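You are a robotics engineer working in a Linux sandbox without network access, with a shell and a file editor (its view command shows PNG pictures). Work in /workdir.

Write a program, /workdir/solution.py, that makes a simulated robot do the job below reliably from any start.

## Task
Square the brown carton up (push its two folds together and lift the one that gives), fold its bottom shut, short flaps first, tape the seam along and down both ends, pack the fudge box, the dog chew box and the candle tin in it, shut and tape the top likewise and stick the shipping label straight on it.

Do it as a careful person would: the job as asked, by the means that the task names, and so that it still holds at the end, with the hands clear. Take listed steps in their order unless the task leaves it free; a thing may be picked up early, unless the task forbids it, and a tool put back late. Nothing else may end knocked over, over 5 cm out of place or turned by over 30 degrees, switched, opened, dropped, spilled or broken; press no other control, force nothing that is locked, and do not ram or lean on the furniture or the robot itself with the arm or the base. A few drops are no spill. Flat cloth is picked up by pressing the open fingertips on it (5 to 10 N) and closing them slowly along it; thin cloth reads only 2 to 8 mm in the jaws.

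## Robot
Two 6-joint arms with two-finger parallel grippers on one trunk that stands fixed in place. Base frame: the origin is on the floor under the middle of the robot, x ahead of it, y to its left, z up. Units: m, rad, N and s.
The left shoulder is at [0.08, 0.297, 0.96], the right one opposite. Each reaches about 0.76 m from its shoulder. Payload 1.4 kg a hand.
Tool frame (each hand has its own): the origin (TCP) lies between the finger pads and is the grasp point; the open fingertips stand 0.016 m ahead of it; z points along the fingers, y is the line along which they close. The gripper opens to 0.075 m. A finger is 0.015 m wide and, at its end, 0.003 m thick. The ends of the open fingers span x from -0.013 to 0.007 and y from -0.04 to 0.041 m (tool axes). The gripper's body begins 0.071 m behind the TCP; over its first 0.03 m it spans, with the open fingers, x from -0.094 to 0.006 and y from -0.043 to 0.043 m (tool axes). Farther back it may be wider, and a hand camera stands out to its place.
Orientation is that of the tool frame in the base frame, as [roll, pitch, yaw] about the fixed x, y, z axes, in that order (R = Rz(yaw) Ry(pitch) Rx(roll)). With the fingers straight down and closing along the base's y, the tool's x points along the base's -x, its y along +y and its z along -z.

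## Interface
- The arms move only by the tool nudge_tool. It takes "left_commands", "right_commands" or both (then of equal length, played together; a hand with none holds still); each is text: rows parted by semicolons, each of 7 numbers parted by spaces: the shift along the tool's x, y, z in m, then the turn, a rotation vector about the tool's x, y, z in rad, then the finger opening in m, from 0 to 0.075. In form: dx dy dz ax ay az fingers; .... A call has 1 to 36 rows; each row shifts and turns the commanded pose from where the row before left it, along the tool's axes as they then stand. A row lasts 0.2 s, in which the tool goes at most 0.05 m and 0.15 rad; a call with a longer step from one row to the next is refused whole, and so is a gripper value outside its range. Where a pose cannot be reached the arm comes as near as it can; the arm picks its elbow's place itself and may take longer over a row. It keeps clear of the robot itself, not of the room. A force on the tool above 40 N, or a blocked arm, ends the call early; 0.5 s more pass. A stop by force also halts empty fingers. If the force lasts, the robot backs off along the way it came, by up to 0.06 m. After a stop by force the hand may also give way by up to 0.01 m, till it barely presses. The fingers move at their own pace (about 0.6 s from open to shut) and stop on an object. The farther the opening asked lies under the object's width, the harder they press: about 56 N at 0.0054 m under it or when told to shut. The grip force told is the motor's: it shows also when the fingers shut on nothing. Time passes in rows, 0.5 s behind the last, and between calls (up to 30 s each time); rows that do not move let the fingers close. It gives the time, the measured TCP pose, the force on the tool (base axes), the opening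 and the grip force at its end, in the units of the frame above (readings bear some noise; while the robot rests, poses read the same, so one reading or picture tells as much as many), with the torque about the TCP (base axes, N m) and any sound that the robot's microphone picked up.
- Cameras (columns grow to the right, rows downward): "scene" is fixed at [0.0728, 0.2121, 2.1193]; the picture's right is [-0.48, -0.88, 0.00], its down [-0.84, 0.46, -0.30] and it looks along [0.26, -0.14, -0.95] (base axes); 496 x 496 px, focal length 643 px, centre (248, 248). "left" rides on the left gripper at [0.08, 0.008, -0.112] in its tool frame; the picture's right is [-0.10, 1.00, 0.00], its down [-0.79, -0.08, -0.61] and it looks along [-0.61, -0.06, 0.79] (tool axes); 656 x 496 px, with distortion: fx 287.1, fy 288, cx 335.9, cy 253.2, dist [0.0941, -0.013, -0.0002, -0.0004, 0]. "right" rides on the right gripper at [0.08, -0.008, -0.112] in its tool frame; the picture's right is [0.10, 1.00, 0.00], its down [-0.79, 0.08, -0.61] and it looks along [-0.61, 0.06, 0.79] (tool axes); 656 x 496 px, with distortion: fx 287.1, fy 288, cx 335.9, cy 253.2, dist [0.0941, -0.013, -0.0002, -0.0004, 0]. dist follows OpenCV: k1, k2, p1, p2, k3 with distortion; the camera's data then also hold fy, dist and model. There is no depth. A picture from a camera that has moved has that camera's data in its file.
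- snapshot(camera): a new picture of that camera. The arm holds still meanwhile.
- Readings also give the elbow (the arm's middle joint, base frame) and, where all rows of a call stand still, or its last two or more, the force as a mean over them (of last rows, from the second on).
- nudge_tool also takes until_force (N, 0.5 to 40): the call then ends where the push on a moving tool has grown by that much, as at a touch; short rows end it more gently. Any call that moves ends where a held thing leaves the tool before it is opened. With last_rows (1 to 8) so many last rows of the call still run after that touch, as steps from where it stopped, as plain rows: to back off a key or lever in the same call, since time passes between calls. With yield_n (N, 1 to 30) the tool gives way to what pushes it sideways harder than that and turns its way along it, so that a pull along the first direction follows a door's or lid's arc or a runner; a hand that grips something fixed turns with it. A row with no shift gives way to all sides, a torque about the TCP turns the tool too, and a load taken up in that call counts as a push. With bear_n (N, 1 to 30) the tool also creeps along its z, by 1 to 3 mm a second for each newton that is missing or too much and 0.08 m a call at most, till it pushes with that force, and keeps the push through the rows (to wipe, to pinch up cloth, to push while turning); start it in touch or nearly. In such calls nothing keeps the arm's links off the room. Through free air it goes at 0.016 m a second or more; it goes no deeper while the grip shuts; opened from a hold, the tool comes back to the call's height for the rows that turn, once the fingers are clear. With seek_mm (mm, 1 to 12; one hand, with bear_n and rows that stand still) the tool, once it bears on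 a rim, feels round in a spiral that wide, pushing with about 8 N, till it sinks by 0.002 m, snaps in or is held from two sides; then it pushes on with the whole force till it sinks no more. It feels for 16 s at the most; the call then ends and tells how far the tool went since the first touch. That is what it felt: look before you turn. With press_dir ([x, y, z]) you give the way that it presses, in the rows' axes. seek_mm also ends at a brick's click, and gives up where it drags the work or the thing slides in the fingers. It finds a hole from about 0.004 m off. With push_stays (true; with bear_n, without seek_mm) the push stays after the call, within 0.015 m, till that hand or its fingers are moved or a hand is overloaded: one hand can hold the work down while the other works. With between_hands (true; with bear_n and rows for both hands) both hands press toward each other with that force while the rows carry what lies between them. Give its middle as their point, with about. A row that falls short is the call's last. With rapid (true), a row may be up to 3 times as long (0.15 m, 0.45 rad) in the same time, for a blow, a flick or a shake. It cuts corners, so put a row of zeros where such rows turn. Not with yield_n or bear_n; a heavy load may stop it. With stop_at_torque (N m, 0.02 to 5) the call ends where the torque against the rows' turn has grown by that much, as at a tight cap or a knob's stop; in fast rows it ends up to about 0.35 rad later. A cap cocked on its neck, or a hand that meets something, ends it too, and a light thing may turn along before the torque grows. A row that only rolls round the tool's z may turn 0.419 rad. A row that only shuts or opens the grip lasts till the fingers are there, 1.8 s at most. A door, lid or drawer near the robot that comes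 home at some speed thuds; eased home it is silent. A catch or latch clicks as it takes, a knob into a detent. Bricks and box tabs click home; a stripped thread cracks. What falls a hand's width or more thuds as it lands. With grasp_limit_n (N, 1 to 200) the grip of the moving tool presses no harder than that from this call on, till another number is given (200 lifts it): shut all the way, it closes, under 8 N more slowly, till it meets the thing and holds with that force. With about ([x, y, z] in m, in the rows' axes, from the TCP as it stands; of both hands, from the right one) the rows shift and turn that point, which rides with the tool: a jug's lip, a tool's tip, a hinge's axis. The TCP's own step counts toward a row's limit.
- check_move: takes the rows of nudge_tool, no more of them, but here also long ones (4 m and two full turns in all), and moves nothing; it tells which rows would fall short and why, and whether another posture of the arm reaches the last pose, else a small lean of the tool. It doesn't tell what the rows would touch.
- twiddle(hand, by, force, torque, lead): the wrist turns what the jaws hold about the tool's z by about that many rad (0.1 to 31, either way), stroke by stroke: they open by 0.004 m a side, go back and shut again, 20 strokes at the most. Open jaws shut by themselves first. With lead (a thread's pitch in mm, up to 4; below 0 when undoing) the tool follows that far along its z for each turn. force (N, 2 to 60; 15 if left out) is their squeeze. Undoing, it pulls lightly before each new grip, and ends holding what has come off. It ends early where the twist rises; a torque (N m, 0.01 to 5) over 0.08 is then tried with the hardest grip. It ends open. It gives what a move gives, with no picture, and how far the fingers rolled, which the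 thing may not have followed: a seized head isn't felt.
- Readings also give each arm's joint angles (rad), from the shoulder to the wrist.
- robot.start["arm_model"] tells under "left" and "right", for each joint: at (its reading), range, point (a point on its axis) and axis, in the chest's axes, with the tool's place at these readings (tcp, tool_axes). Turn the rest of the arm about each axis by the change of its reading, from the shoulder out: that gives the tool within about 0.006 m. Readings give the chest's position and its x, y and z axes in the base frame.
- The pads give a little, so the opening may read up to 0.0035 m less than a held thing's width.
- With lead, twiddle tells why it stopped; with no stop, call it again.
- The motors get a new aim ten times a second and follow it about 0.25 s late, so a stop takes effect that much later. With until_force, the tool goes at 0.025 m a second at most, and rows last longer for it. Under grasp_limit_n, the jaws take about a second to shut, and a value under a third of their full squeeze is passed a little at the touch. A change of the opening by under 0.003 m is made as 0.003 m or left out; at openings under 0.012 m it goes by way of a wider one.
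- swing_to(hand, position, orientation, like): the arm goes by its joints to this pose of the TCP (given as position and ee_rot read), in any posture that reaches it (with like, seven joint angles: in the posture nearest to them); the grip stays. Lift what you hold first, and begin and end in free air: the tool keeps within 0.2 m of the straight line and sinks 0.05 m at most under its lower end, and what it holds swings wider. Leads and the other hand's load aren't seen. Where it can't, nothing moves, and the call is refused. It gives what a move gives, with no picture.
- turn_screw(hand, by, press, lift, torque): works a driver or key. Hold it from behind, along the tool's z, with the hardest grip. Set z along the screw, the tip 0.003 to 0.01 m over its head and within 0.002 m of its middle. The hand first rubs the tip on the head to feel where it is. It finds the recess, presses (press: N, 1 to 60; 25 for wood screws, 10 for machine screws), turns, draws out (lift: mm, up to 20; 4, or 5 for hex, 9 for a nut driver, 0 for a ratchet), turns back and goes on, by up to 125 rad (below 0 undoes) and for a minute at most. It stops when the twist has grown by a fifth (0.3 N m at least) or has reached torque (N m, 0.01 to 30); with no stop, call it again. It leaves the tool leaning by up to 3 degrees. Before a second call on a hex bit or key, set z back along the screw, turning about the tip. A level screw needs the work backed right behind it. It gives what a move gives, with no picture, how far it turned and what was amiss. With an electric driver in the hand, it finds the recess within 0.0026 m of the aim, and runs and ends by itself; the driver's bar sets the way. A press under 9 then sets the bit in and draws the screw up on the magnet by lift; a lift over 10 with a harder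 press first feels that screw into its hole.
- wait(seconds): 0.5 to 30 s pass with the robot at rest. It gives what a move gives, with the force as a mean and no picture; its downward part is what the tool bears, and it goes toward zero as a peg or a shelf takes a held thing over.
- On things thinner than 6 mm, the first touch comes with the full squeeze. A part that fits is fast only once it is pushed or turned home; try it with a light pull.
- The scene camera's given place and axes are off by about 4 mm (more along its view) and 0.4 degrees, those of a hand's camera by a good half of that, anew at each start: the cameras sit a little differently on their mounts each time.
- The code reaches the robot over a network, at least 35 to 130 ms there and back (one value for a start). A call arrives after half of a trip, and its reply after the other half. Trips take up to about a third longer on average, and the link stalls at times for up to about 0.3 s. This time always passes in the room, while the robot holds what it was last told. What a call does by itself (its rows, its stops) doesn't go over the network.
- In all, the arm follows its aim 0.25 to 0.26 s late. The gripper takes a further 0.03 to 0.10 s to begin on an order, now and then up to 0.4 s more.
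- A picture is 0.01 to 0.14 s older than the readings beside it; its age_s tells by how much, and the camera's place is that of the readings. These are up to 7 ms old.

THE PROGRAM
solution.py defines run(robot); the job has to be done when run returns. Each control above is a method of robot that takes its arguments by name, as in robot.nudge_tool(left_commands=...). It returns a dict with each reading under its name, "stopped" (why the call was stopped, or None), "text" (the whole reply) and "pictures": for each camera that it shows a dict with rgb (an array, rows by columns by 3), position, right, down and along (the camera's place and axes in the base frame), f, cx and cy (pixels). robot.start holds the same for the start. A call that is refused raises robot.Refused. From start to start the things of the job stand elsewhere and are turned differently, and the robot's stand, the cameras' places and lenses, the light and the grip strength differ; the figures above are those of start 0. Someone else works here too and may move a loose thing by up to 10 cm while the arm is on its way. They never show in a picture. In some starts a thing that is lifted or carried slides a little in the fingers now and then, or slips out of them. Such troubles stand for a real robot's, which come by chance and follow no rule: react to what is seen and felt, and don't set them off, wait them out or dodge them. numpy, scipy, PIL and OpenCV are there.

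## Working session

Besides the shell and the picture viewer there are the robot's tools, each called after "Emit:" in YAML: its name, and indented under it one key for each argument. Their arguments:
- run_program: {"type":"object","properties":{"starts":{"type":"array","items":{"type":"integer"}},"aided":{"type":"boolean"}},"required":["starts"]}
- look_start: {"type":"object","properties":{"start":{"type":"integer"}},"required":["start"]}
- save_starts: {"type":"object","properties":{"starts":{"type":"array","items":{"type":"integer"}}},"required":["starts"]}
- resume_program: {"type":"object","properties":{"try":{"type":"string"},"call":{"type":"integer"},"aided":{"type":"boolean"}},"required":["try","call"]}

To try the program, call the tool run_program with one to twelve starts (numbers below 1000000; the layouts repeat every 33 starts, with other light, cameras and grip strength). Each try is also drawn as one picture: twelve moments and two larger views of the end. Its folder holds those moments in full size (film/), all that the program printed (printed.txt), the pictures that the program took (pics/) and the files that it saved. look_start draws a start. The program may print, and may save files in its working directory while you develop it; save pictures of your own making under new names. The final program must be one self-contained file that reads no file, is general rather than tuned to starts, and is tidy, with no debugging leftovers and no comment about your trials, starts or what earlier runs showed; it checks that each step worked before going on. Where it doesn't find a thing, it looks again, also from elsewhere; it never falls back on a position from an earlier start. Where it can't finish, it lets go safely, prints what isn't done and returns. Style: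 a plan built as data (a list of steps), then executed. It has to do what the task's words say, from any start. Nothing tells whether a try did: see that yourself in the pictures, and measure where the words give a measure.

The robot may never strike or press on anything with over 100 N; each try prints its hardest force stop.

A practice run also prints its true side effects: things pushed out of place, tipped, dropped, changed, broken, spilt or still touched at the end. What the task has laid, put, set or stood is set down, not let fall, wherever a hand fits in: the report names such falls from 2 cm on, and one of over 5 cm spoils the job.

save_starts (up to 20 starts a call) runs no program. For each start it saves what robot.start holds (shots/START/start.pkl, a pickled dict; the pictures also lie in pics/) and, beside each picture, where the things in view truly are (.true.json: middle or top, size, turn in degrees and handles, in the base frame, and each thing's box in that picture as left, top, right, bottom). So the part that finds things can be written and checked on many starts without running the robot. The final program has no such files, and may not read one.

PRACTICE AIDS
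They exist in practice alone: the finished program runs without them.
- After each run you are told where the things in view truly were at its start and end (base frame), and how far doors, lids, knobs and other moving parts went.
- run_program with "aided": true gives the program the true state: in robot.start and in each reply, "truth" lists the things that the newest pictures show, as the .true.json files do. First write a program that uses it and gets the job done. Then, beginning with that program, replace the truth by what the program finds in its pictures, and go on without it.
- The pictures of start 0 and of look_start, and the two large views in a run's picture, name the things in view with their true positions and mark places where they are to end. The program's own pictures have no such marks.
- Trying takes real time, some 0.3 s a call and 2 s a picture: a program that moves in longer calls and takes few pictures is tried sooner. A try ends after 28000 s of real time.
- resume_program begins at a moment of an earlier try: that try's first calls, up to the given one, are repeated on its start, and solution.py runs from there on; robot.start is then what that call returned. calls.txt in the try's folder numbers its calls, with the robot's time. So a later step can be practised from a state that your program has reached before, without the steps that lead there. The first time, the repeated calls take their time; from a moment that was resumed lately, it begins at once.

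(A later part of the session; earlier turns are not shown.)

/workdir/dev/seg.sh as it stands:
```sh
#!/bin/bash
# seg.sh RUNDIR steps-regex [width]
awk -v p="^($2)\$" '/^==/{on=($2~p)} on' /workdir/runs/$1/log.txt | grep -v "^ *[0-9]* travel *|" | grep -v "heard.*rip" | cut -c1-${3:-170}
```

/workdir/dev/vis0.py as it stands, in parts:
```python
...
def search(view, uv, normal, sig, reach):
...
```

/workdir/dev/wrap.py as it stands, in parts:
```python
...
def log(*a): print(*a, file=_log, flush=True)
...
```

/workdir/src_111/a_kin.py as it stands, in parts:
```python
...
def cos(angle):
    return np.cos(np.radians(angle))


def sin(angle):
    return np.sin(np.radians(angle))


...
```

```bash
cd /workdir; dev/seg.sh 111_start196 "1|2|3" 190 | cut -c1-190
```

```text
== 1 make room
  #5 dog 401,124,2 s0.98 d0.3 err 0,2,1
   34 pick |l e0,0,3 w75 z769
  #6 dog 403,126,4 s0.79 d0.3 err 1,3,2
   36 pick Do[410,119,768 y-179 t0] |l e0,0,1 w54 z767
   37 carry Do[402,147,782 y-179 t1] |l e-3,-1,-5 w54 z781
   38 set_do Do[405,146,768 y-179 t0] |l e0,-1,3 w54 z767
   39 set_do |l e0,-1,2 w73 z766
   40 set_do |l e-1,0,-4 w73 z847
  #7 dog 397,151,2 s1.00 d0.3 err 0,3,0
  carry dog chew box 396,153,2
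  #8 can 312,-435,0 s1.00 d0.4 err 0,-2,0
   44 pick |r e2,0,3 w75 z769
  #9 can 314,-434,0 s0.99 d0.3 err 1,-1,0
   46 pick Ti[317,-434,768 y-89 t0] |r e1,0,1 w54 z767
   47 carry Ti[312,-466,786 y-89 t0] |r e0,2,0 w54 z786
   48 set_do Ti[313,-468,768 y-89 t0] |r e1,0,3 w54 z767
   49 set_do |r e1,0,2 w73 z766
   50 set_do |r e0,2,-3 w73 z848
  #10 can 308,-470,0 s1.00 d0.4 err -2,-3,0
  carry candle tin 307,-469,0
   53 drag |l e18,-18,29 w0 z761 |r e22,5,27 w0 z758
   54 drag C[407,-134,750 y-69 t0] |l e16,-13,42 w0 z760 |r e33,-1,12 w0 z760
   55 drag |l e1,3,-6 w0 z833 |r e-1,-1,-3 w0 z836
  #11 carton 432,-213,21 s0.58 d0.5 err 0,-2,0
   61 drag |l e17,-21,35 w0 z761 |r e17,2,18 w0 z758
   62 drag |l e12,-26,35 w0 z760 |r e34,-4,15 w0 z760
   63 drag |l e-2,0,-5 w0 z834 |r e-2,-1,-3 w0 z836
  #12 carton 427,-213,15 s0.62 d0.6 err -5,-1,-6
   69 drag |l e17,-21,35 w0 z761 |r e17,2,18 w0 z759
   70 drag |l e11,-28,35 w0 z761 |r e35,-5,15 w0 z759
   71 drag |l e-5,0,-6 w0 z833 |r e-1,-2,-4 w0 z835
  #13 carton 425,-211,13 s0.63 d0.7 err -7,1,-9
   77 drag |l e16,-20,35 w0 z760 |r e17,3,17 w0 z759
   78 drag |l e12,-26,35 w0 z761 |r e34,-3,15 w0 z759
   79 drag |l e-4,0,-5 w0 z834 |r e-1,-1,-3 w0 z836
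  #14 carton 423,-212,11 s0.63 d0.7 err -9,0,-10
   85 drag |l e15,-20,35 w0 z761 |r e17,2,17 w0 z759
   86 drag |l e12,-26,35 w0 z761 |r e34,-4,15 w0 z759
   87 drag |l e-5,0,-6 w0 z833 |r e-1,0,-3 w0 z836
  #15 carton 423,-211,10 s0.65 d0.8 err -9,0,-11
  TROUBLE things stay in the way
   92 let_go |l e-2,0,0 w75 z1001 |r e0,1,1 w75 z1001
   93 let_go |l e-2,-1,1 w75 z1075 |r e2,1,-2 w75 z1072
  #16 carton 420,-213,10 s0.62 d0.8 err -12,-2,-12
   100 END t171 cpu5
== 2 square the carton up
  #17 carton 421,-211,10 s0.60 d0.5 err -3,-1,0
   105 square C[415,-128,750 y-80 t0] rb=0 W=2 |l e1,-2,4 w0 z751 |r e1,-2,4 w0 z750
   106 square C[414,-131,750 y-79 t0] |l e2,15,4 w0 z750 |r e9,-21,-1 w0 z745
   107 square C[411,-118,807 y-79 t29] |r e10,-23,1 w0 z942
   108 square C[413,-118,805 y-78 t27] |r e18,-37,12 w0 z934
   109 square C[414,-117,806 y-77 t28] |r e24,-53,18 w0 z938
   110 square C[415,-117,807 y-77 t28] |r e28,-61,22 w0 z941
   111 square C[416,-116,807 y-76 t29] |r e34,-68,25 w0 z943
   112 square C[417,-116,808 y-76 t29] |r e36,-72,27 w0 z945
   113 square C[417,-115,808 y-75 t29] |r e39,-75,29 w0 z946
   114 square C[418,-115,809 y-75 t30] |r e41,-79,33 w0 z948
   115 square |r e44,-82,35 w0 z950
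   116 square C[418,-114,810 y-75 t30] |r e46,-85,39 w0 z953
   117 square C[419,-114,810 y-74 t30] |r e48,-89,41 w0 z954
   118 square C[419,-113,811 y-74 t31] |r e51,-92,43 w0 z955
   119 square C[420,-113,811 y-74 t31] |r e53,-95,46 w0 z957
   120 square C[420,-112,812 y-73 t31] |r e55,-98,50 w0 z960
   121 square C[421,-112,812 y-73 t32] |r e60,-101,53 w0 z961
   122 square C[422,-111,813 y-72 t32] |r e63,-103,56 w0 z962
   123 square C[423,-111,813 y-72 t32] |r e67,-105,59 w0 z963
   124 square C[424,-110,813 y-71 t32] |r e71,-108,62 w0 z963
  TROUBLE a move was cut short: stopped in row 1 (right hand): the arm was blocked (hand on something outside); the commanded pose is now the measured one
   125 square C[428,-130,750 y-72 t0] fb=1 W=42 |r e0,0,0 w0 z949
   126 let_go W=22 |r e3,-2,9 w0 z953
   127 let_go |r e4,-2,10 w0 z917
   128 let_go |l e1,15,2 w0 z754
   129 let_go |l e2,13,3 w0 z821
   130 let_go |l e0,13,3 w35 z824 |r e4,-2,7 w35 z924
   131 let_go |l e1,11,3 w35 z894 |r e3,-3,4 w35 z1001
  #18 carton 416,-128,19,22 s0.47 d0.7 err -6,0,0,1
   138 END t217 cpu1
== 3 set the walls square
   140 true_u W=21 |l e2,2,4 w0 z750 |r e1,-1,4 w0 z802
   141 true_u W=88 |r e6,-8,1 w0 z905
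   142 overbe W=86 |l e-2,6,-9 w0 z751
  TROUBLE a move was cut short: stopped in row 4 (left hand): the force on the tool passed its limit at 40 N (the readings are from after the stop); the commanded pose is now the measured on
   143 overbe |l e0,0,0 w0 z752 |r e0,0,0 w0 z905
   144 let_go W=105 |l e4,-10,9 w34 z761 |r e1,-1,1 w35 z906
   145 let_go ft=1 W=86 |l e-4,5,-10 w35 z812 |r e-1,-1,2 w35 z986
   146 travel bb=1 W=35 |l e0,0,-2 w75 z1063 |r e-1,1,-3 w75 z1062
  #19 carton FAIL 395,-184,31,59 s0.32 d2.7 err 38,-67,0,24
   153 travel C[363,-119,750 y-59 t0] |l e0,1,-1 w75 z1072 |r e1,-1,-1 w75 z1073
  #20 carton FAIL 428,-214,45,85 s0.07 d3.7 err 71,-96,13,50
  #21 carton FAIL 398,-184,31,60 s0.21 d5.9 err 41,-66,-1,25
  TROUBLE the carton is not as expected
   160 END t249 cpu1
```

```bash
cd /workdir; dev/seg.sh 111_start114 "2|3" 150 | cut -c1-150 | tail -n +14 | head -60; for s in 139 184; do dev/seg.sh 111_start$s "3" 150 | head -12; done
```

```text
   75 square C[490,-53,807 y-90 t28] |r e7,-95,30 w0 z943
   76 square C[490,-52,807 y-90 t29] |r e8,-98,32 w0 z945
   77 square |r e8,-103,34 w0 z945
   78 square C[488,-68,751 y-91 t1] Do[510,228,768 y-93 t0] W=88 |r e0,-12,9 w0 z919
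   79 square C[487,-70,751 y-91 t1] W=92 |r e0,-11,6 w0 z914
   80 overbe C[485,-68,751 y-90 t0] W=91 |l e2,5,-7 w0 z752
   81 overbe C[488,-159,751 y-90 t0] W=93 |l e-2,12,-8 w0 z752 |r e1,-4,1 w0 z907
   82 overbe C[490,-164,751 y-90 t0] W=94 |l e1,6,-5 w0 z752 |r e1,-5,-2 w0 z907
   83 overbe C[494,-175,755 y-88 t3] W=130 |r e3,-15,5 w0 z879
   85 overbe C[493,-173,750 y-89 t0] W=84 |r e0,2,3 w0 z933
   86 overbe |l e0,-1,-2 w0 z836
  #13 carton 484,-175,1,83 s0.54 d0.4 err 1,-2,0,-1
   90 END t152 cpu1
== 3 set the walls square
   92 true_u C[494,-178,750 y-89 t0] W=82 |l e4,4,6 w0 z752 |r e0,0,-2 w0 z901
   93 true_u W=90 |r e1,-2,-2 w0 z902
   94 overbe |l e1,4,-6 w0 z754
   95 overbe C[492,-176,750 y-89 t0] W=98 |l e-1,0,-5 w0 z754 |r e-1,-5,0 w0 z907
   96 overbe C[493,-177,750 y-89 t0] W=99 |l e1,0,1 w0 z758 |r e0,-2,-3 w0 z906
   97 overbe C[499,-191,756 y-88 t3] W=135 |r e3,-11,6 w0 z880
   99 overbe C[498,-190,750 y-88 t0] W=76 |r e1,1,1 w0 z931
   100 overbe |l e0,-1,-2 w0 z836
  #14 carton 490,-194,2,76 s0.55 d0.4 err 2,-4,0,0
   106 true_u C[500,-197,750 y-88 t0] |l e3,3,6 w0 z752 |r e1,1,-2 w0 z897
   107 true_u C[500,-198,750 y-89 t0] W=90 |r e2,-2,-1 w0 z903
   108 overbe C[499,-198,750 y-88 t0] |l e0,5,-7 w0 z753
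   109 overbe C[496,-180,750 y-90 t0] W=100 |l e-1,-2,-3 w0 z757 |r e0,-3,0 w0 z907
   110 overbe W=101 |l e1,-2,3 w0 z760 |r e1,-2,-2 w0 z907
   111 overbe C[503,-193,755 y-88 t2] W=135 |r e3,-13,6 w0 z880
   113 overbe C[503,-192,750 y-88 t0] W=76 |r e1,3,2 w0 z932
   114 overbe |l e3,-3,-2 w0 z836
  #15 carton 494,-196,2,76 s0.58 d0.4 err 1,-4,0,0
   120 true_u C[504,-200,750 y-88 t0] |l e4,2,6 w0 z752 |r e2,0,-2 w0 z897
   121 true_u C[504,-200,750 y-89 t0] W=90 |r e2,-2,-2 w0 z902
   122 overbe C[504,-200,750 y-88 t0] |l e0,3,-7 w0 z753
   123 overbe C[497,-178,750 y-90 t0] W=100 |l e-1,-1,-3 w0 z757 |r e0,-2,0 w0 z906
   124 overbe C[497,-179,750 y-90 t0] |l e1,0,3 w0 z760 |r e1,-1,-1 w0 z908
   125 overbe C[506,-192,756 y-88 t3] W=135 |r e1,-12,7 w0 z881
   127 overbe C[506,-191,750 y-88 t0] W=76 |r e2,2,3 w0 z933
   128 overbe |l e-1,-2,-2 w0 z836
  #16 carton 497,-194,2,75 s0.55 d0.4 err 1,-3,0,0
  TROUBLE the walls spring back too far
   133 let_go |l e1,-1,3 w75 z1056 |r e1,2,0 w75 z1049
   134 let_go |l e1,-3,-3 w75 z1126 |r e3,1,-2 w75 z1122
  #17 carton 497,-193,2,78 s0.51 d0.5 err 1,-1,0,2
   143 true_u C[507,-195,750 y-88 t0] |l e4,3,6 w0 z752 |r e0,0,-1 w0 z899
   144 true_u C[507,-196,750 y-88 t0] W=90 |r e1,-3,-3 w0 z901
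   145 overbe C[506,-196,750 y-88 t0] |l e1,4,-6 w0 z754
   146 overbe C[500,-176,750 y-91 t0] W=99 |l e0,1,-5 w0 z755 |r e1,-4,-3 w0 z904
   147 overbe C[500,-177,750 y-91 t0] |l e1,-1,1 w0 z758 |r e0,-3,-2 w0 z907
   148 overbe C[504,-192,756 y-90 t3] W=135 |r e2,-12,7 w0 z881
   150 overbe C[504,-191,750 y-90 t0] W=77 |r e0,0,1 w0 z931
   151 overbe |l e2,-2,-3 w0 z835
  #18 carton 496,-194,0,77 s0.59 d0.4 err 2,-3,0,0
   157 true_u C[505,-196,750 y-90 t0] |l e3,4,6 w0 z752 |r e0,0,-1 w0 z899
   158 true_u C[505,-197,750 y-90 t0] W=89 |r e1,-4,-3 w0 z901
   159 overbe C[504,-197,750 y-90 t0] |l e0,3,-7 w0 z753
   160 overbe C[498,-177,750 y-92 t0] W=99 |l e0,0,-3 w0 z757 |r e1,-4,-3 w0 z903
   161 overbe C[499,-178,750 y-92 t0] W=100 |l e2,0,2 w0 z759 |r e1,-2,-3 w0 z906
   162 overbe C[503,-192,756 y-92 t3] W=135 |r e2,-12,7 w0 z881
== 3 set the walls square
   93 true_u |l e5,1,5 w0 z751 |r e2,1,4 w0 z770
   94 true_u |r e-1,-11,4 w0 z908
   95 overbe |l e-1,4,-7 w0 z752
   96 overbe Fu[412,337,766 y-86 t0] |l e-2,11,-8 w0 z752 |r e0,-6,-1 w0 z905
   97 overbe |l e1,5,-5 w0 z752 |r e0,-6,-1 w0 z908
   98 overbe |r e-2,-17,4 w0 z878
   100 overbe |r e-1,1,-3 w0 z927
   101 overbe |l e0,0,-2 w0 z836
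  #14 carton 483,-118,-2,84 s0.53 d0.4 err 0,-2,0,0
   105 END t185 cpu1 C[491,-118,750 y-92 t0] W=84
== 3 set the walls square
   93 true_u |l e2,1,5 w0 z751 |r e2,0,5 w0 z778
   94 true_u |r e0,-12,4 w0 z908
   95 overbe |l e-3,4,-7 w0 z753
   96 overbe Fu[411,335,766 y98 t0] |l e-3,12,-8 w0 z752 |r e1,-5,-2 w0 z905
   97 overbe |l e1,6,-5 w0 z752 |r e1,-6,-1 w0 z908
   98 overbe |r e2,-16,4 w0 z878
   100 overbe |r e1,3,0 w0 z930
   101 overbe |l e0,-1,-1 w0 z837
  #14 carton 489,-119,3,86 s0.48 d0.5 err 0,-2,0,0
   105 END t191 cpu1 C[491,-123,750 y-87 t0] W=86
```

```bash
cd /workdir; for s in 166 168 177; do echo "## $s"; grep -B7 -A9 TROUBLE runs/111_start$s/log.txt | cut -c1-170; done
```

```text
## 166
  #29 fud 351,345,94 s0.98 d0.4 err 0,5,0
   232 pick |l e4,-1,5 w70 z768
  #30 fud 350,343,94 s0.99 d0.2 err -1,3,0
   234 pick Fu[362,340,766 y-87 t0] |l e2,-1,3 w51 z766
   235 pack Fu[358,339,809 y-87 t1] |l e-2,-3,-3 w51 z810
   236 pack Fu[427,-110,991 y-86 t12] |l e-1,2,-6 w51 z993
   237 pack Fu[434,-108,830 y-87 t2] |l e-1,3,-9 w51 z834
  TROUBLE a move was cut short: row 2 (row 2: the arm can't take that pose from this posture; short by 0.012 m and 0.017 rad)
   238 pack Fu[442,-111,828 y-87 t1] |l e0,0,0 w51 z831
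   239 let_go Fu[442,-111,827 y-87 t1] |r e0,-1,0 w75 z1064
   240 let_go Fu[443,-111,828 y-87 t1] |r e0,-3,-4 w75 z1137
   241 travel |r e1,0,1 w75 z1066
   242 travel Fu[366,342,789 y-86 t1] |l e4,-1,-3 w51 z792
   243 set_do Fu[365,342,766 y-86 t1] |l e5,-1,8 w51 z769
   244 set_do Fu[365,342,766 y-86 t0] |l e4,0,8 w70 z769
   245 set_do |l e4,-1,-7 w70 z841
  #31 fud 354,346,94 s0.97 d0.3 err -1,3,0
## 168
   211 travel |r e1,1,0 w74 z1065
   212 travel |l e-2,-2,2 w70 z840
  #27 fud 262,251,95 s0.81 d0.4 err 0,2,0
   214 pick |l e-2,1,2 w70 z765
  #28 fud 261,251,95 s0.87 d0.2 err 0,2,0
   216 pick Fu[255,251,766 y-84 t0] |l e-2,1,2 w50 z765
   217 pack Fu[251,252,811 y-85 t1] |l e-6,1,-3 w50 z809
  TROUBLE a move was cut short: stopped in row 5 (left hand): the held thing left the tool; the commanded pose is now the measured one
   218 pack Fu[254,255,766 y-82 t0] |l e0,0,0 w36 z974
   219 let_go |r e1,1,0 w74 z1065
   220 let_go |r e1,0,-4 w74 z1139
   221 travel |r e1,-1,1 w74 z1067
   222 travel |l e-1,-3,1 w1 z795
   223 set_do Fu[254,255,765 y-82 t0] |l e1,-2,21 w1 z782
  TROUBLE a move was cut short: stopped in row 1 (left hand): the force on the tool passed its limit at 53 N (the readings are from after the stop); the commanded pose is
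   224 set_do Fu[267,252,766 y-82 t0] |l e0,0,0 w54 z788
   225 let_go |r e0,0,0 w74 z1067
   226 let_go |r e2,-1,-1 w74 z1143
   227 travel Fu[268,252,766 y-82 t0] |r e1,-1,4 w74 z1069
   228 travel Fu[270,252,766 y-82 t0] |l e2,1,-1 w70 z793
   229 set_do |l e5,1,-1 w70 z760
   230 set_do |l e5,2,-1 w70 z760
   231 set_do Fu[267,252,766 y-83 t0] |l e0,2,-6 w70 z842
  #29 fud 273,252,97 s0.96 d0.2 err 1,2,0
## 177
  #31 dog 514,193,40 s0.99 d0.2 err 0,4,0
   239 pick Do[524,184,768 y40 t0] |l e-1,-2,1 w54 z768
   240 pack Do[504,202,807 y40 t1] |l e-4,-1,-9 w54 z808
   241 pack Do[420,-108,984 y-85 t11] |l e0,3,-14 w54 z989
   242 pack Do[425,-124,846 y-86 t3] |l e-2,4,-18 w54 z828
   243 pack C[507,-58,800 y-87 t90] Fu[443,-108,773 y-86 t0] Do[392,-124,809 y-86 t2] bt=-2 |l e2,-2,38 w54 z807
   244 pack C[504,-57,800 y-86 t90] Fu[444,-107,773 y-85 t0] Do[395,-126,803 y-85 t20] rt=-1 |l e5,-4,25 w64 z794
  TROUBLE a move was cut short: stopped in row 3 (left hand): the held thing left the tool; the commanded pose is now the measured one
   245 pack C[503,-57,800 y-86 t90] Fu[443,-107,773 y-85 t0] Do[393,-125,804 y-86 t19] |l e0,0,0 w63 z812
   246 let_go C[498,-58,800 y-86 t90] Fu[440,-108,773 y-85 t0] Do[389,-125,801 y-86 t25] |l e1,0,0 w75 z812 |r e1,1,-2 w75 z1061
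   247 let_go C[496,-58,800 y-86 t90] Fu[438,-107,773 y-85 t0] Do[361,-126,783 y-87 t90] |l e-1,0,-7 w75 z882 |r e1,3,-5 w75 z1135
   248 travel |l e4,1,-1 w75 z1064 |r e0,2,0 w75 z1065
   251 travel |l e1,1,0 w75 z1054 |r e-2,-1,0 w75 z1054
  #32 carton 398,-67,4,93,2,-1,2,2 s0.59 d0.4 err -2,-9,0,1,2,1,3,2
   255 travel |r e0,2,-1 w75 z1064
   256 travel |l e-2,-1,-5 w75 z983
   257 END t491 cpu1
--
  #34 can FAIL 409,-438,0 s0.26 d1.9 err 1,-6,0
   263 pick |r e-1,1,-3 w75 z840
   264 travel |r e-1,1,-4 w75 z840
  #35 can 410,-437,0 s1.00 d0.4 err 2,-5,0
   266 pick |r e1,1,2 w75 z770
   267 pick |r e0,1,1 w54 z769
   268 pack Ti[416,-435,768 y-88 t0] |r e-1,2,-3 w52 z815
  TROUBLE a move was cut short: stopped in row 1 (right hand): the held thing left the tool; the commanded pose is now the measured one
   269 pack |r e0,0,0 w26 z819
   270 let_go |l e1,-1,0 w75 z1067 |r e0,0,0 w39 z819
   271 let_go |l e2,-1,-1 w75 z1142 |r e-2,1,-4 w39 z889
   272 travel |l e-1,-1,3 w75 z1068 |r e2,0,-2 w75 z1063
   275 travel |l e0,2,-1 w75 z1053 |r e-2,-2,-1 w75 z1053
  #36 carton 398,-67,4,93,2,-1,2,2 s0.54 d0.5 err -3,-9,0,0,3,1,3,2
   279 travel |l e0,-1,-1 w75 z1065
   280 travel |r e2,-2,-1 w75 z986
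   282 travel |l e0,-1,-1 w75 z1065
```

```bash
cd /workdir; dev/seg.sh 111_start177 "12|13" 170 | cut -c1-170 | head -34; cat > dev/t73.py <<'P'
import re,glob,sys,numpy as np
# places of the goods in the carton's frame after packing
for d in sorted(sum([glob.glob('/workdir/runs/%s_*'%n) for n in sys.argv[1:]],[])):
    st={}; step=0; W=90; lags=[]; prev=None; out=[]
    def rel(k):
        c=st['C']; a=np.radians(c[3]); u=np.array([np.cos(a),np.sin(a)]); fw=np.array([-u[1],u[0]])
        cen=c[:2]-(u*np.cos(np.radians(W))+fw*np.sin(np.radians(W)))*85
        p=st[k]; dd=p[:2]-cen
        return '%s(%d,%d,z%d,a%d,t%d)'%(k,dd@fw,-dd@u,p[2],((p[3]-c[3]+90)%180-90)*(k!='Ti'),p[4])
    for l in open(d+'/log.txt'):
        if l.startswith('=='):
            step=int(l.split()[1])
            if step==15: out=[rel(k) for k in('Fu','Do','Ti')]
        for k,x,y,z,h,t in re.findall(r' (C|Fu|Do|Ti)\[(-?\d+),(-?\d+),(-?\d+) y(-?\d+) t(\d+)',l): st[k]=np.array([x,y,z,h,t],float)
        m=re.search(r' W=(\d+)',l)
        if m: W=int(m.group(1))
        m=re.search(r' pack .*\|[lr] e(-?\d+),(-?\d+),(-?\d+) w(\d+) z(\d+)',l)
        if m:
            v=list(map(int,m.groups()))
            if prev and v[3]>prev[3]+5 and v[4]<830: lags.append('%d,%d,%d z%d'%(*prev[:3],prev[4]))
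            prev=v
        else: prev=None
    print(d[14:].replace('_start',':'),*out,'|'.join(lags))
P
python3 dev/t73.py 110 111
```

```text
== 12 pack the fudge box
  #28 fud 393,212,100 s0.99 d0.2 err -3,2,0
   223 pick |l e1,-1,3 w70 z766
  #29 fud 392,210,100 s0.99 d0.2 err -3,1,0
   225 pick Fu[406,207,766 y-80 t0] |l e0,0,1 w51 z764
   226 pack Fu[401,208,808 y-80 t1] |l e-4,0,-6 w51 z807
   227 pack Fu[419,-107,984 y-86 t10] |l e-1,3,-1 w51 z998
   228 pack Fu[431,-114,835 y-87 t1] |l e-3,2,-12 w51 z831
   229 pack C[507,-58,800 y-87 t90] Fu[443,-107,773 y-87 t0] |l e-8,5,7 w51 z772
   230 pack C[508,-58,800 y-87 t90] Fu[443,-108,773 y-87 t0] |l e-8,6,-3 w60 z761
   231 pack |l e1,-1,-4 w60 z988
   233 END t446 cpu1
== 13 pack the dog chew box
  #30 dog 514,193,40 s1.00 d0.2 err 1,4,0
   237 pick |l e0,-2,4 w75 z771
  #31 dog 514,193,40 s0.99 d0.2 err 0,4,0
   239 pick Do[524,184,768 y40 t0] |l e-1,-2,1 w54 z768
   240 pack Do[504,202,807 y40 t1] |l e-4,-1,-9 w54 z808
   241 pack Do[420,-108,984 y-85 t11] |l e0,3,-14 w54 z989
   242 pack Do[425,-124,846 y-86 t3] |l e-2,4,-18 w54 z828
   243 pack C[507,-58,800 y-87 t90] Fu[443,-108,773 y-86 t0] Do[392,-124,809 y-86 t2] bt=-2 |l e2,-2,38 w54 z807
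   244 pack C[504,-57,800 y-86 t90] Fu[444,-107,773 y-85 t0] Do[395,-126,803 y-85 t20] rt=-1 |l e5,-4,25 w64 z794
  TROUBLE a move was cut short: stopped in row 3 (left hand): the held thing left the tool; the commanded pose is now the measured one
   245 pack C[503,-57,800 y-86 t90] Fu[443,-107,773 y-85 t0] Do[393,-125,804 y-86 t19] |l e0,0,0 w63 z812
   246 let_go C[498,-58,800 y-86 t90] Fu[440,-108,773 y-85 t0] Do[389,-125,801 y-86 t25] |l e1,0,0 w75 z812 |r e1,1,-2 w75 z1061
   247 let_go C[496,-58,800 y-86 t90] Fu[438,-107,773 y-85 t0] Do[361,-126,783 y-87 t90] |l e-1,0,-7 w75 z882 |r e1,3,-5 w75 z1135
  #32 carton 398,-67,4,93,2,-1,2,2 s0.59 d0.4 err -2,-9,0,1,2,1,3,2
   257 END t491 cpu1
110:132 Fu(37,-51,z773,a-2,t0) Do(-32,-50,z775,a0,t0) Ti(3,57,z775,a0,t0) -1,1,6 z771|3,0,5 z774|-1,-3,5 z775
110:139 Fu(35,-58,z773,a-3,t0) Do(-31,-52,z775,a0,t0) Ti(2,55,z775,a0,t0) -3,4,6 z771|3,2,9 z778|-1,-1,5 z775
110:152 Fu(34,-55,z773,a-1,t0) Do(-31,-52,z775,a0,t0) Ti(0,59,z775,a0,t0) -2,1,12 z777|5,1,8 z777|-2,-2,7 z777
110:153 Fu(34,-50,z773,a-2,t0) Do(-32,-53,z775,a1,t0) Ti(5,62,z775,a0,t0) -3,3,8 z773|2,3,7 z776|2,0,5 z775
110:154 Fu(35,-61,z773,a-1,t0) Do(-33,-57,z775,a1,t0) Ti(3,49,z775,a0,t0) -4,0,5 z770|2,0,6 z775|0,-2,5 z775
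110:155 Fu(36,-52,z773,a0,t0) Do(-31,-49,z775,a1,t0) Ti(4,58,z775,a0,t0) 2,-3,9 z775|4,1,13 z782|1,0,6 z776
110:156 
110:158 Fu(33,-61,z773,a-2,t0) Do(-32,-60,z775,a0,t0) Ti(0,54,z775,a0,t0) -1,1,8 z773|3,2,7 z775|-1,0,3 z773
110:159 Fu(37,-57,z773,a-3,t0) Do(-32,-55,z775,a0,t0) Ti(4,61,z775,a0,t0) -1,2,4 z769|3,2,4 z773|0,0,6 z776
110:161 Fu(35,-56,z773,a-4,t0) Do(-32,-53,z775,a0,t0) Ti(6,64,z775,a0,t0) -1,3,6 z771|4,2,7 z776|3,1,5 z775
110:163 Fu(35,-56,z773,a-4,t0) Do(-31,-56,z775,a0,t0) Ti(2,60,z775,a0,t0) -1,1,6 z771|4,1,10 z779|0,0,8 z778
110:164 Fu(35,-62,z773,a-5,t0) Do(-33,-62,z775,a0,t0) Ti(3,50,z775,a0,t0) -2,1,7 z772|3,0,7 z776|1,-2,9 z779
111:114 Fu(34,-58,z773,a-4,t0) Do(-32,-56,z775,a0,t0) Ti(2,60,z775,a0,t0) -4,1,8 z773|2,1,7 z776|0,1,5 z775
111:118 Fu(35,-59,z773,a-6,t0) Do(-32,-57,z775,a0,t0) Ti(0,56,z775,a0,t0) -3,-1,7 z772|5,-2,8 z777|-2,-2,7 z777
111:139 Fu(34,-59,z773,a-1,t0) Do(-32,-56,z775,a1,t0) Ti(2,56,z775,a0,t0) -1,2,7 z772|5,0,7 z776|1,1,7 z777
111:156 Fu(33,-59,z773,a-2,t0) Do(-33,-57,z775,a0,t0) Ti(7,56,z775,a0,t0) -2,2,7 z771|2,2,8 z777|1,0,6 z776
111:158 Fu(31,-52,z773,a-1,t0) Do(-29,-57,z775,a0,t0) Ti(0,58,z775,a0,t0) -3,0,9 z774|4,-2,23 z792|0,-1,5 z776
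111:166 Fu(35,-58,z773,a-5,t0) Do(-31,-51,z775,a0,t0) Ti(3,59,z775,a0,t0) -2,1,4 z770|4,0,3 z772|1,1,6 z776
111:168 Fu(34,-61,z773,a-2,t0) Do(-32,-59,z775,a0,t0) Ti(2,55,z775,a0,t0) 1,-2,14 z779|2,1,7 z776|0,-1,5 z776
111:174 Fu(33,-51,z773,a-3,t0) Do(-32,-49,z775,a0,t0) Ti(4,57,z775,a0,t0) -3,1,9 z774|1,2,8 z777|-1,-2,7 z777
111:177 Fu(23,-47,z773,a1,t0) Do(-54,-61,z783,a-1,t90) Ti(-2,54,z775,a0,t0) -8,5,7 z772|2,-2,38 z807|1,0,4 z774
111:184 Fu(34,-59,z773,a-3,t0) Do(-31,-57,z775,a1,t0) Ti(0,55,z775,a0,t0) -1,0,8 z773|6,0,9 z778|-1,-1,6 z777
111:189 Fu(36,-53,z773,a-3,t0) Do(-32,-51,z775,a0,t0) Ti(0,61,z775,a0,t0) -3,1,3 z768|2,0,8 z777|-3,-1,5 z775
111:196 
```

```bash
cd /workdir; cat > dev/t74.py <<'P'
import re,glob,sys
for d in sorted(sum([glob.glob('/workdir/runs/%s_*'%n) for n in sys.argv[1:]],[])):
    step=0; out=[]; cur=[]; y=None; W=None; drags=[]
    for l in open(d+'/log.txt'):
        if l.startswith('=='): step=int(l.split()[1])
        m=re.search(r' C\[(-?\d+),(-?\d+),',l)
        if m: y=int(m.group(2))
        m=re.search(r' W=(\d+)',l)
        if m: W=int(m.group(1))
        if 'overbe' in l: cur.append((y,W))
        m=re.search(r'#\d+ carton (\S+)',l)
        if m and step==1: drags.append(m.group(1))
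        if m and cur:
            v=m.group(1).split(','); out.append('[%d]dy%d W%d>%d(%s,h%s)'%(step,cur[2][0]-int(v[1]) if len(cur)>2 else 0,cur[3][1] if len(cur)>3 else 0,cur[-1][1],v[-1],v[2])); cur=[]
    print(d[14:].replace('_start',':'),*drags,*out)
P
python3 dev/t74.py 105 110 111
```

```text
105:101 436,-77,0 [2]dy7 W90>90(92,h-1)
105:105 [2]dy6 W85>85(87,h0)
105:106 483,-49,1
105:107 417,-167,1 [2]dy3 W85>85(87,h2)
105:111 479,-175,0 [2]dy6 W84>84(84,h-1) [3]dy6 W91>91(91,h1)
105:113 [2]dy4 W82>82(85,h2)
105:114 480,-151,0 [2]dy2 W84>84(83,h-1) [3]dy2 W85>85(84,h0) [3]dy3 W76>76(76,h2) [3]dy3 W94>94(94,h5)
105:115 [2]dy3 W86>86(89,h1)
105:116 [2]dy5 W84>84(85,h4)
105:117 [2]dy-1 W89>89(90,h3)
105:118 488,-40,0 [2]dy2 W83>83(83,h1) [3]dy2 W92>92(92,h2)
105:99
110:132 [2]dy7 W131>85(86,h2)
110:139 479,-46,0 [2]dy5 W131>86(86,h1)
110:152 [2]dy10 W131>84(87,h0)
110:153 [2]dy12 W130>84(86,h3)
110:154 [2]dy12 W129>82(85,h4)
110:155 458,4,0 [2]dy11 W132>88(88,h3)
110:156 449,-67,1 [2]dy11 W135>93(94,h3)
110:158 432,-113,-1 [2]dy2 W131>84(85,h-1)
110:159 [2]dy10 W131>85(86,h-1)
110:161 [2]dy10 W132>88(89,h2)
110:163 440,-218,25 427,-215,11 426,-215,10 [3]dy53 W12>12(91,h19)
110:164 484,-47,1 [2]dy5 W131>85(85,h1)
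111:114 479,-151,0 [2]dy11 W130>84(83,h1) [3]dy17 W135>76(76,h2) [3]dy16 W135>76(76,h2) [3]dy15 W135>76(75,h2) [3]dy17 W135>77(77,h0) [3]dy16 W135>79(78,h-1) [3]dy19 W135>80(80,h-1) [3]dy18 W135>76(77,h-3) [3]dy17 W135>83(83,h-6) [3]dy15 W135>80(80,h-7) [3]dy16 W135>94(95,h-8)
111:118 488,-40,0 [2]dy6 W131>85(86,h0)
111:139 481,-47,-1 [3]dy150 W9>9(84,h-2)
111:156 448,-67,1 [2]dy12 W135>93(93,h2)
111:158 429,-115,1 [2]dy2 W131>85(86,h1)
111:166 454,18,-4 450,12,-3 [2]dy4 W130>84(86,h-2)
111:168 [2]dy15 W132>88(89,h2)
111:174 458,7,-1 [2]dy7 W131>84(83,h2) [3]dy16 W135>93(90,h3)
111:177 480,-172,1 [2]dy12 W132>87(87,h2)
111:184 487,-35,0 [3]dy155 W11>11(86,h3)
111:189 439,-75,1 [2]dy18 W135>93(95,h0)Traceback (most recent call last):
  File "/workdir/dev/t74.py", line 14, in <module>
    v=m.group(1).split(','); out.append('[%d]dy%d W%d>%d(%s,h%s)'%(step,cur[2][0]-int(v[1]) if len(cur)>2 else 0,cur[3][1] if len(cur)>3 else 0,cur[-1][1],v[-1],v[2])); cur=[]
                                                                                                                                                                 ~^^^
IndexError: list index out of range
```

```bash
cd /workdir; dev/seg.sh 111_start177 "11" 170 | tail -5; dev/seg.sh 111_start158 "11|12|13" 170 | tail -26; grep -h calib runs/111_start177/log.txt; for s in 114 118 139 156 158 166 168 174 177 184 189; do dev/seg.sh 111_start$s "11" 170 | grep '#' | tail -1; done
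```

```text
   213 turn_o C[503,-54,821 y-87 t90] |l e2,10,-1 w44 z864 |r e9,-28,-25 w0 z840
   214 turn_o C[507,-57,800 y-87 t90] |l e4,14,1 w44 z828 |r e13,-28,-12 w0 z815
   215 turn_o |l e0,-2,-4 w45 z1017 |r e0,2,-4 w0 z1014
  #27 carton 409,-65,3,93,6,1,3,3 s0.60 d0.5 err -2,-10,0,1,6,1,3,2
   219 END t419 cpu1
  #30 carton 412,-63,4,90,0,1,2,-2 s0.60 d0.5 err -4,-4,0,0,0,1,2,-2
   229 END t446 cpu1
== 12 pack the fudge box
  #31 fud 306,294,91 s0.99 d0.2 err -1,2,1
   233 pick |l e2,0,3 w70 z766
  #32 fud 305,294,90 s0.84 d0.2 err -2,2,0
   235 pick |l e0,1,2 w50 z765
   236 pack Fu[309,286,809 y90 t1] |l e-4,0,-4 w50 z809
   237 pack Fu[415,-108,973 y95 t8] |l e-3,5,-12 w50 z987
   238 pack Fu[424,-116,829 y94 t1] |l e-4,1,-13 w50 z830
   239 pack C[505,-60,800 y-86 t90] Fu[446,-116,773 y94 t0] |l e-3,0,9 w50 z774
   240 pack |l e-3,0,-5 w60 z760
   241 pack |l e4,-1,1 w60 z993
   243 END t475 cpu0
== 13 pack the dog chew box
  #33 dog 394,267,75 s0.95 d0.3 err -1,0,0
   247 pick |l e2,0,4 w75 z771
  #34 dog 395,267,76 s0.70 d0.3 err 0,0,1
   249 pick Do[402,261,768 y75 t0] |l e0,0,1 w54 z768
   250 pack Do[400,261,811 y74 t1] |l e-2,1,-5 w54 z812
   251 pack Do[418,-109,985 y95 t10] |l e-2,5,-10 w54 z993
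   252 pack Do[417,-119,848 y94 t1] |l e0,4,-8 w54 z839
   253 pack C[504,-60,800 y-86 t90] Do[391,-126,792 y94 t1] bt=-1 |l e4,-2,23 w54 z792
   254 pack C[501,-61,800 y-85 t90] Fu[451,-117,773 y94 t0] Do[391,-126,775 y94 t0] |l e5,-4,23 w63 z792
   255 pack C[500,-61,800 y-86 t90] Fu[450,-117,773 y93 t0] Do[390,-126,775 y94 t0] |l e0,1,-5 w63 z990
   257 END t504 cpu0
== 0 calibrate and find the things
  calib 515,-165,1 540,-164,1 mis 1,4,2,2,4,3,3,3,2,3,3,3,2,1 sup 9,8,9,9,9,8,9,9,6,9,8,9,9,9 gauge -10,3,0
  #43 carton 406,-64,5,91,5,1,5,2 s0.64 d0.4 err -3,-4,0,0,6,1,3,1
  #30 carton 414,-67,4,91,0,1,9,-2 s0.60 d0.4 err -4,-5,-1,1,0,1,9,-2
  #32 carton 411,-61,3,93,3,1,5,0 s0.59 d0.5 err -1,-7,0,0,3,0,5,0
  #29 carton 409,-61,4,93,2,0,4,0 s0.60 d0.5 err -3,-7,0,0,2,0,4,-1
  #30 carton 412,-63,4,90,0,1,2,-2 s0.60 d0.5 err -4,-4,0,0,0,1,2,-2
  #28 carton 415,-62,3,90,4,1,3,2 s0.56 d0.5 err -4,-2,-2,0,4,0,3,1
  #26 carton 406,-64,4,92,0,0,3,-1 s0.62 d0.4 err -5,-7,-1,1,0,0,3,-1
  #32 carton 411,-61,6,90,3,-9,2,2 s0.44 d0.5 err -4,-2,1,-1,3,-9,2,1
  #27 carton 409,-65,3,93,6,1,3,3 s0.60 d0.5 err -2,-10,0,1,6,1,3,2
  #31 carton 416,-65,5,91,0,1,10,-2 s0.54 d0.4 err -4,-5,0,1,0,0,9,-2
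  #28 carton 412,-65,4,90,2,1,5,1 s0.60 d0.5 err -6,-4,-1,0,2,1,5,0
```

View /workdir/runs/111_start177/film.png

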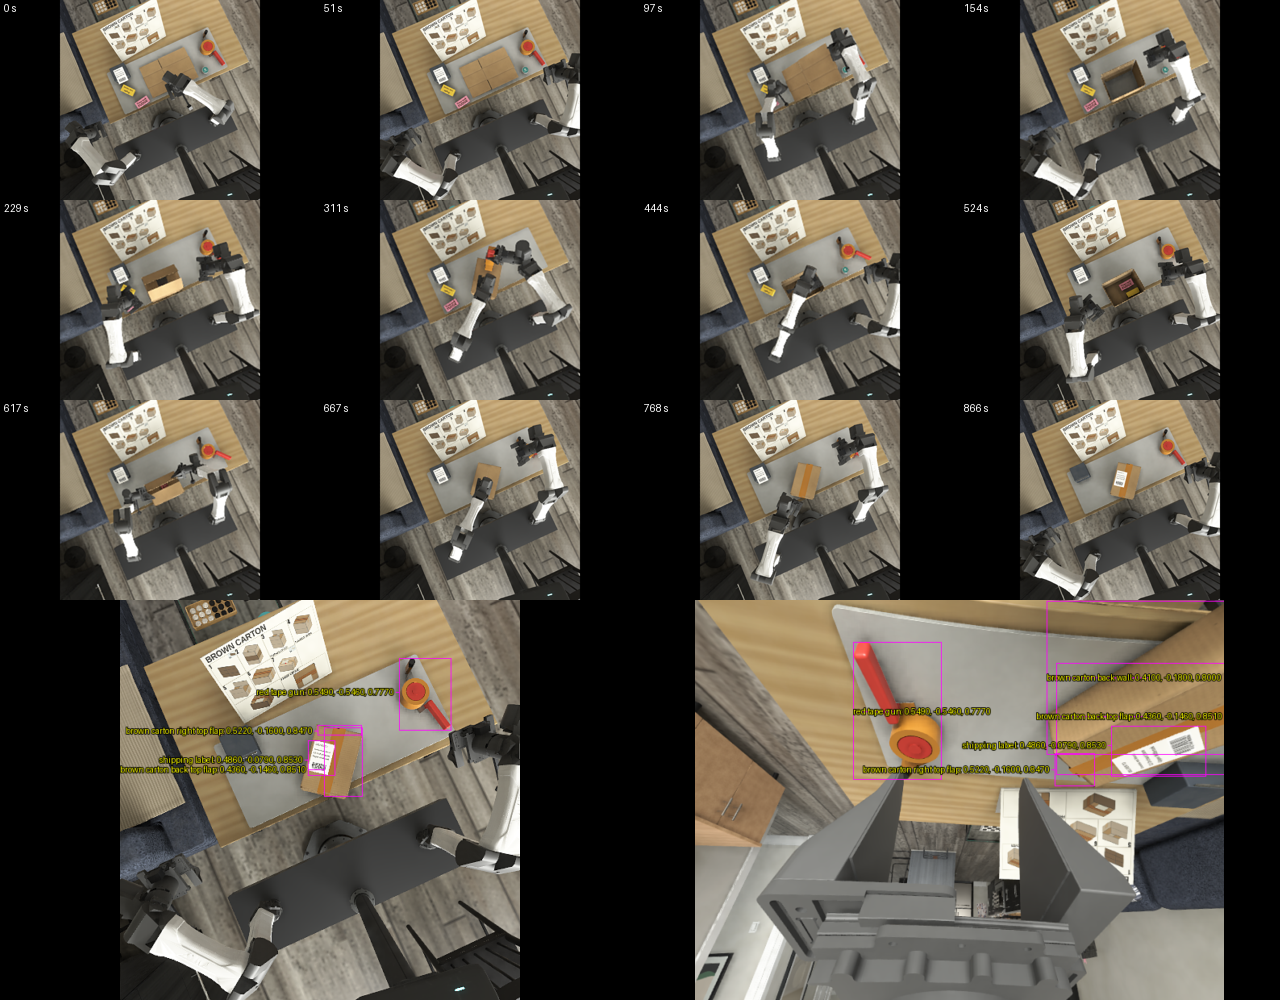

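```bash
cd /workdir; for s in 111_start166 111_start156 111_start174 110_start163 111_start139; do echo $s; grep -h calib runs/$s/log.txt | tail -1 | cut -c1-40; dev/seg.sh $s "1" 170 | grep -E "drag|carton" | head -9; done
```

```text
111_start166
  calib 465,62,-4 492,11,0 mis 2,2,3,2,4
   43 drag |l e21,-6,25 w0 z761 |r e23,13,32 w0 z764
   44 drag |l e41,7,25 w0 z761 |r e30,25,27 w0 z764
   45 drag |l e1,3,-5 w0 z834 |r e-3,-2,-5 w0 z834
  #8 carton 454,18,-4 s0.84 d0.8 err -11,-44,0
   51 drag |l e23,-10,25 w0 z761 |r e21,13,28 w0 z763
   52 drag |l e40,1,25 w0 z761 |r e28,26,27 w0 z764
   53 drag |l e0,3,-3 w0 z836 |r e-2,1,-5 w0 z834
  #9 carton 450,12,-3 s0.80 d0.8 err -15,-50,1
111_start156
  calib 521,-41,-5 453,-39,1 mis 1,3,4,3
   43 drag |l e23,-12,33 w0 z761 |r e25,7,33 w0 z765
   44 drag |l e40,-12,28 w0 z763 |r e43,11,25 w0 z766
   45 drag |l e0,2,-5 w0 z834 |r e-3,0,-4 w0 z835
  #8 carton 448,-67,1 s0.86 d0.6 err -72,-26,5
111_start174
  calib 473,29,0 497,30,0 mis 1,2,4,2,3,
   53 drag |l e23,-9,27 w0 z762 |r e23,12,29 w0 z763
   54 drag |l e42,2,26 w0 z762 |r e35,20,26 w0 z764
   55 drag |l e0,2,-4 w0 z835 |r e-3,0,-4 w0 z835
  #11 carton 458,7,-1 s0.72 d0.6 err -15,-22,-2
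110_start163
  calib 468,-123,88 444,-170,1 mis 1,3,6
   53 drag |l e18,-19,29 w0 z761 |r e24,5,29 w0 z760
   54 drag C[411,-139,750 y-65 t0] |l e17,-14,43 w0 z761 |r e32,-1,14 w0 z762
   55 drag C[410,-138,750 y-66 t0] |l e1,1,-4 w0 z835 |r e0,-2,-3 w0 z835
  #11 carton 440,-218,25 s0.55 d0.6 err -1,0,0
   61 drag |l e18,-20,36 w0 z761 |r e20,2,21 w0 z761
   62 drag |l e15,-25,36 w0 z761 |r e36,-5,17 w0 z762
   63 drag |l e-2,-1,-5 w0 z834 |r e0,-1,-4 w0 z835
  #12 carton 427,-215,11 s0.65 d0.6 err -14,3,-14
   69 drag |l e18,-21,35 w0 z761 |r e20,2,19 w0 z761
111_start139
  calib 517,-38,0 542,-39,0 mis 1,2,2,3,
   53 drag |l e23,-12,32 w0 z760 |r e23,9,31 w0 z763
   54 drag C[493,37,750 y-90 t0] |l e40,-11,28 w0 z761 |r e39,11,27 w0 z765
   55 drag C[490,36,750 y-90 t0] |l e-1,4,-6 w0 z833 |r e-2,-3,-4 w0 z835
  #11 carton 481,-47,-1 s0.70 d0.7 err -1,0,0
```

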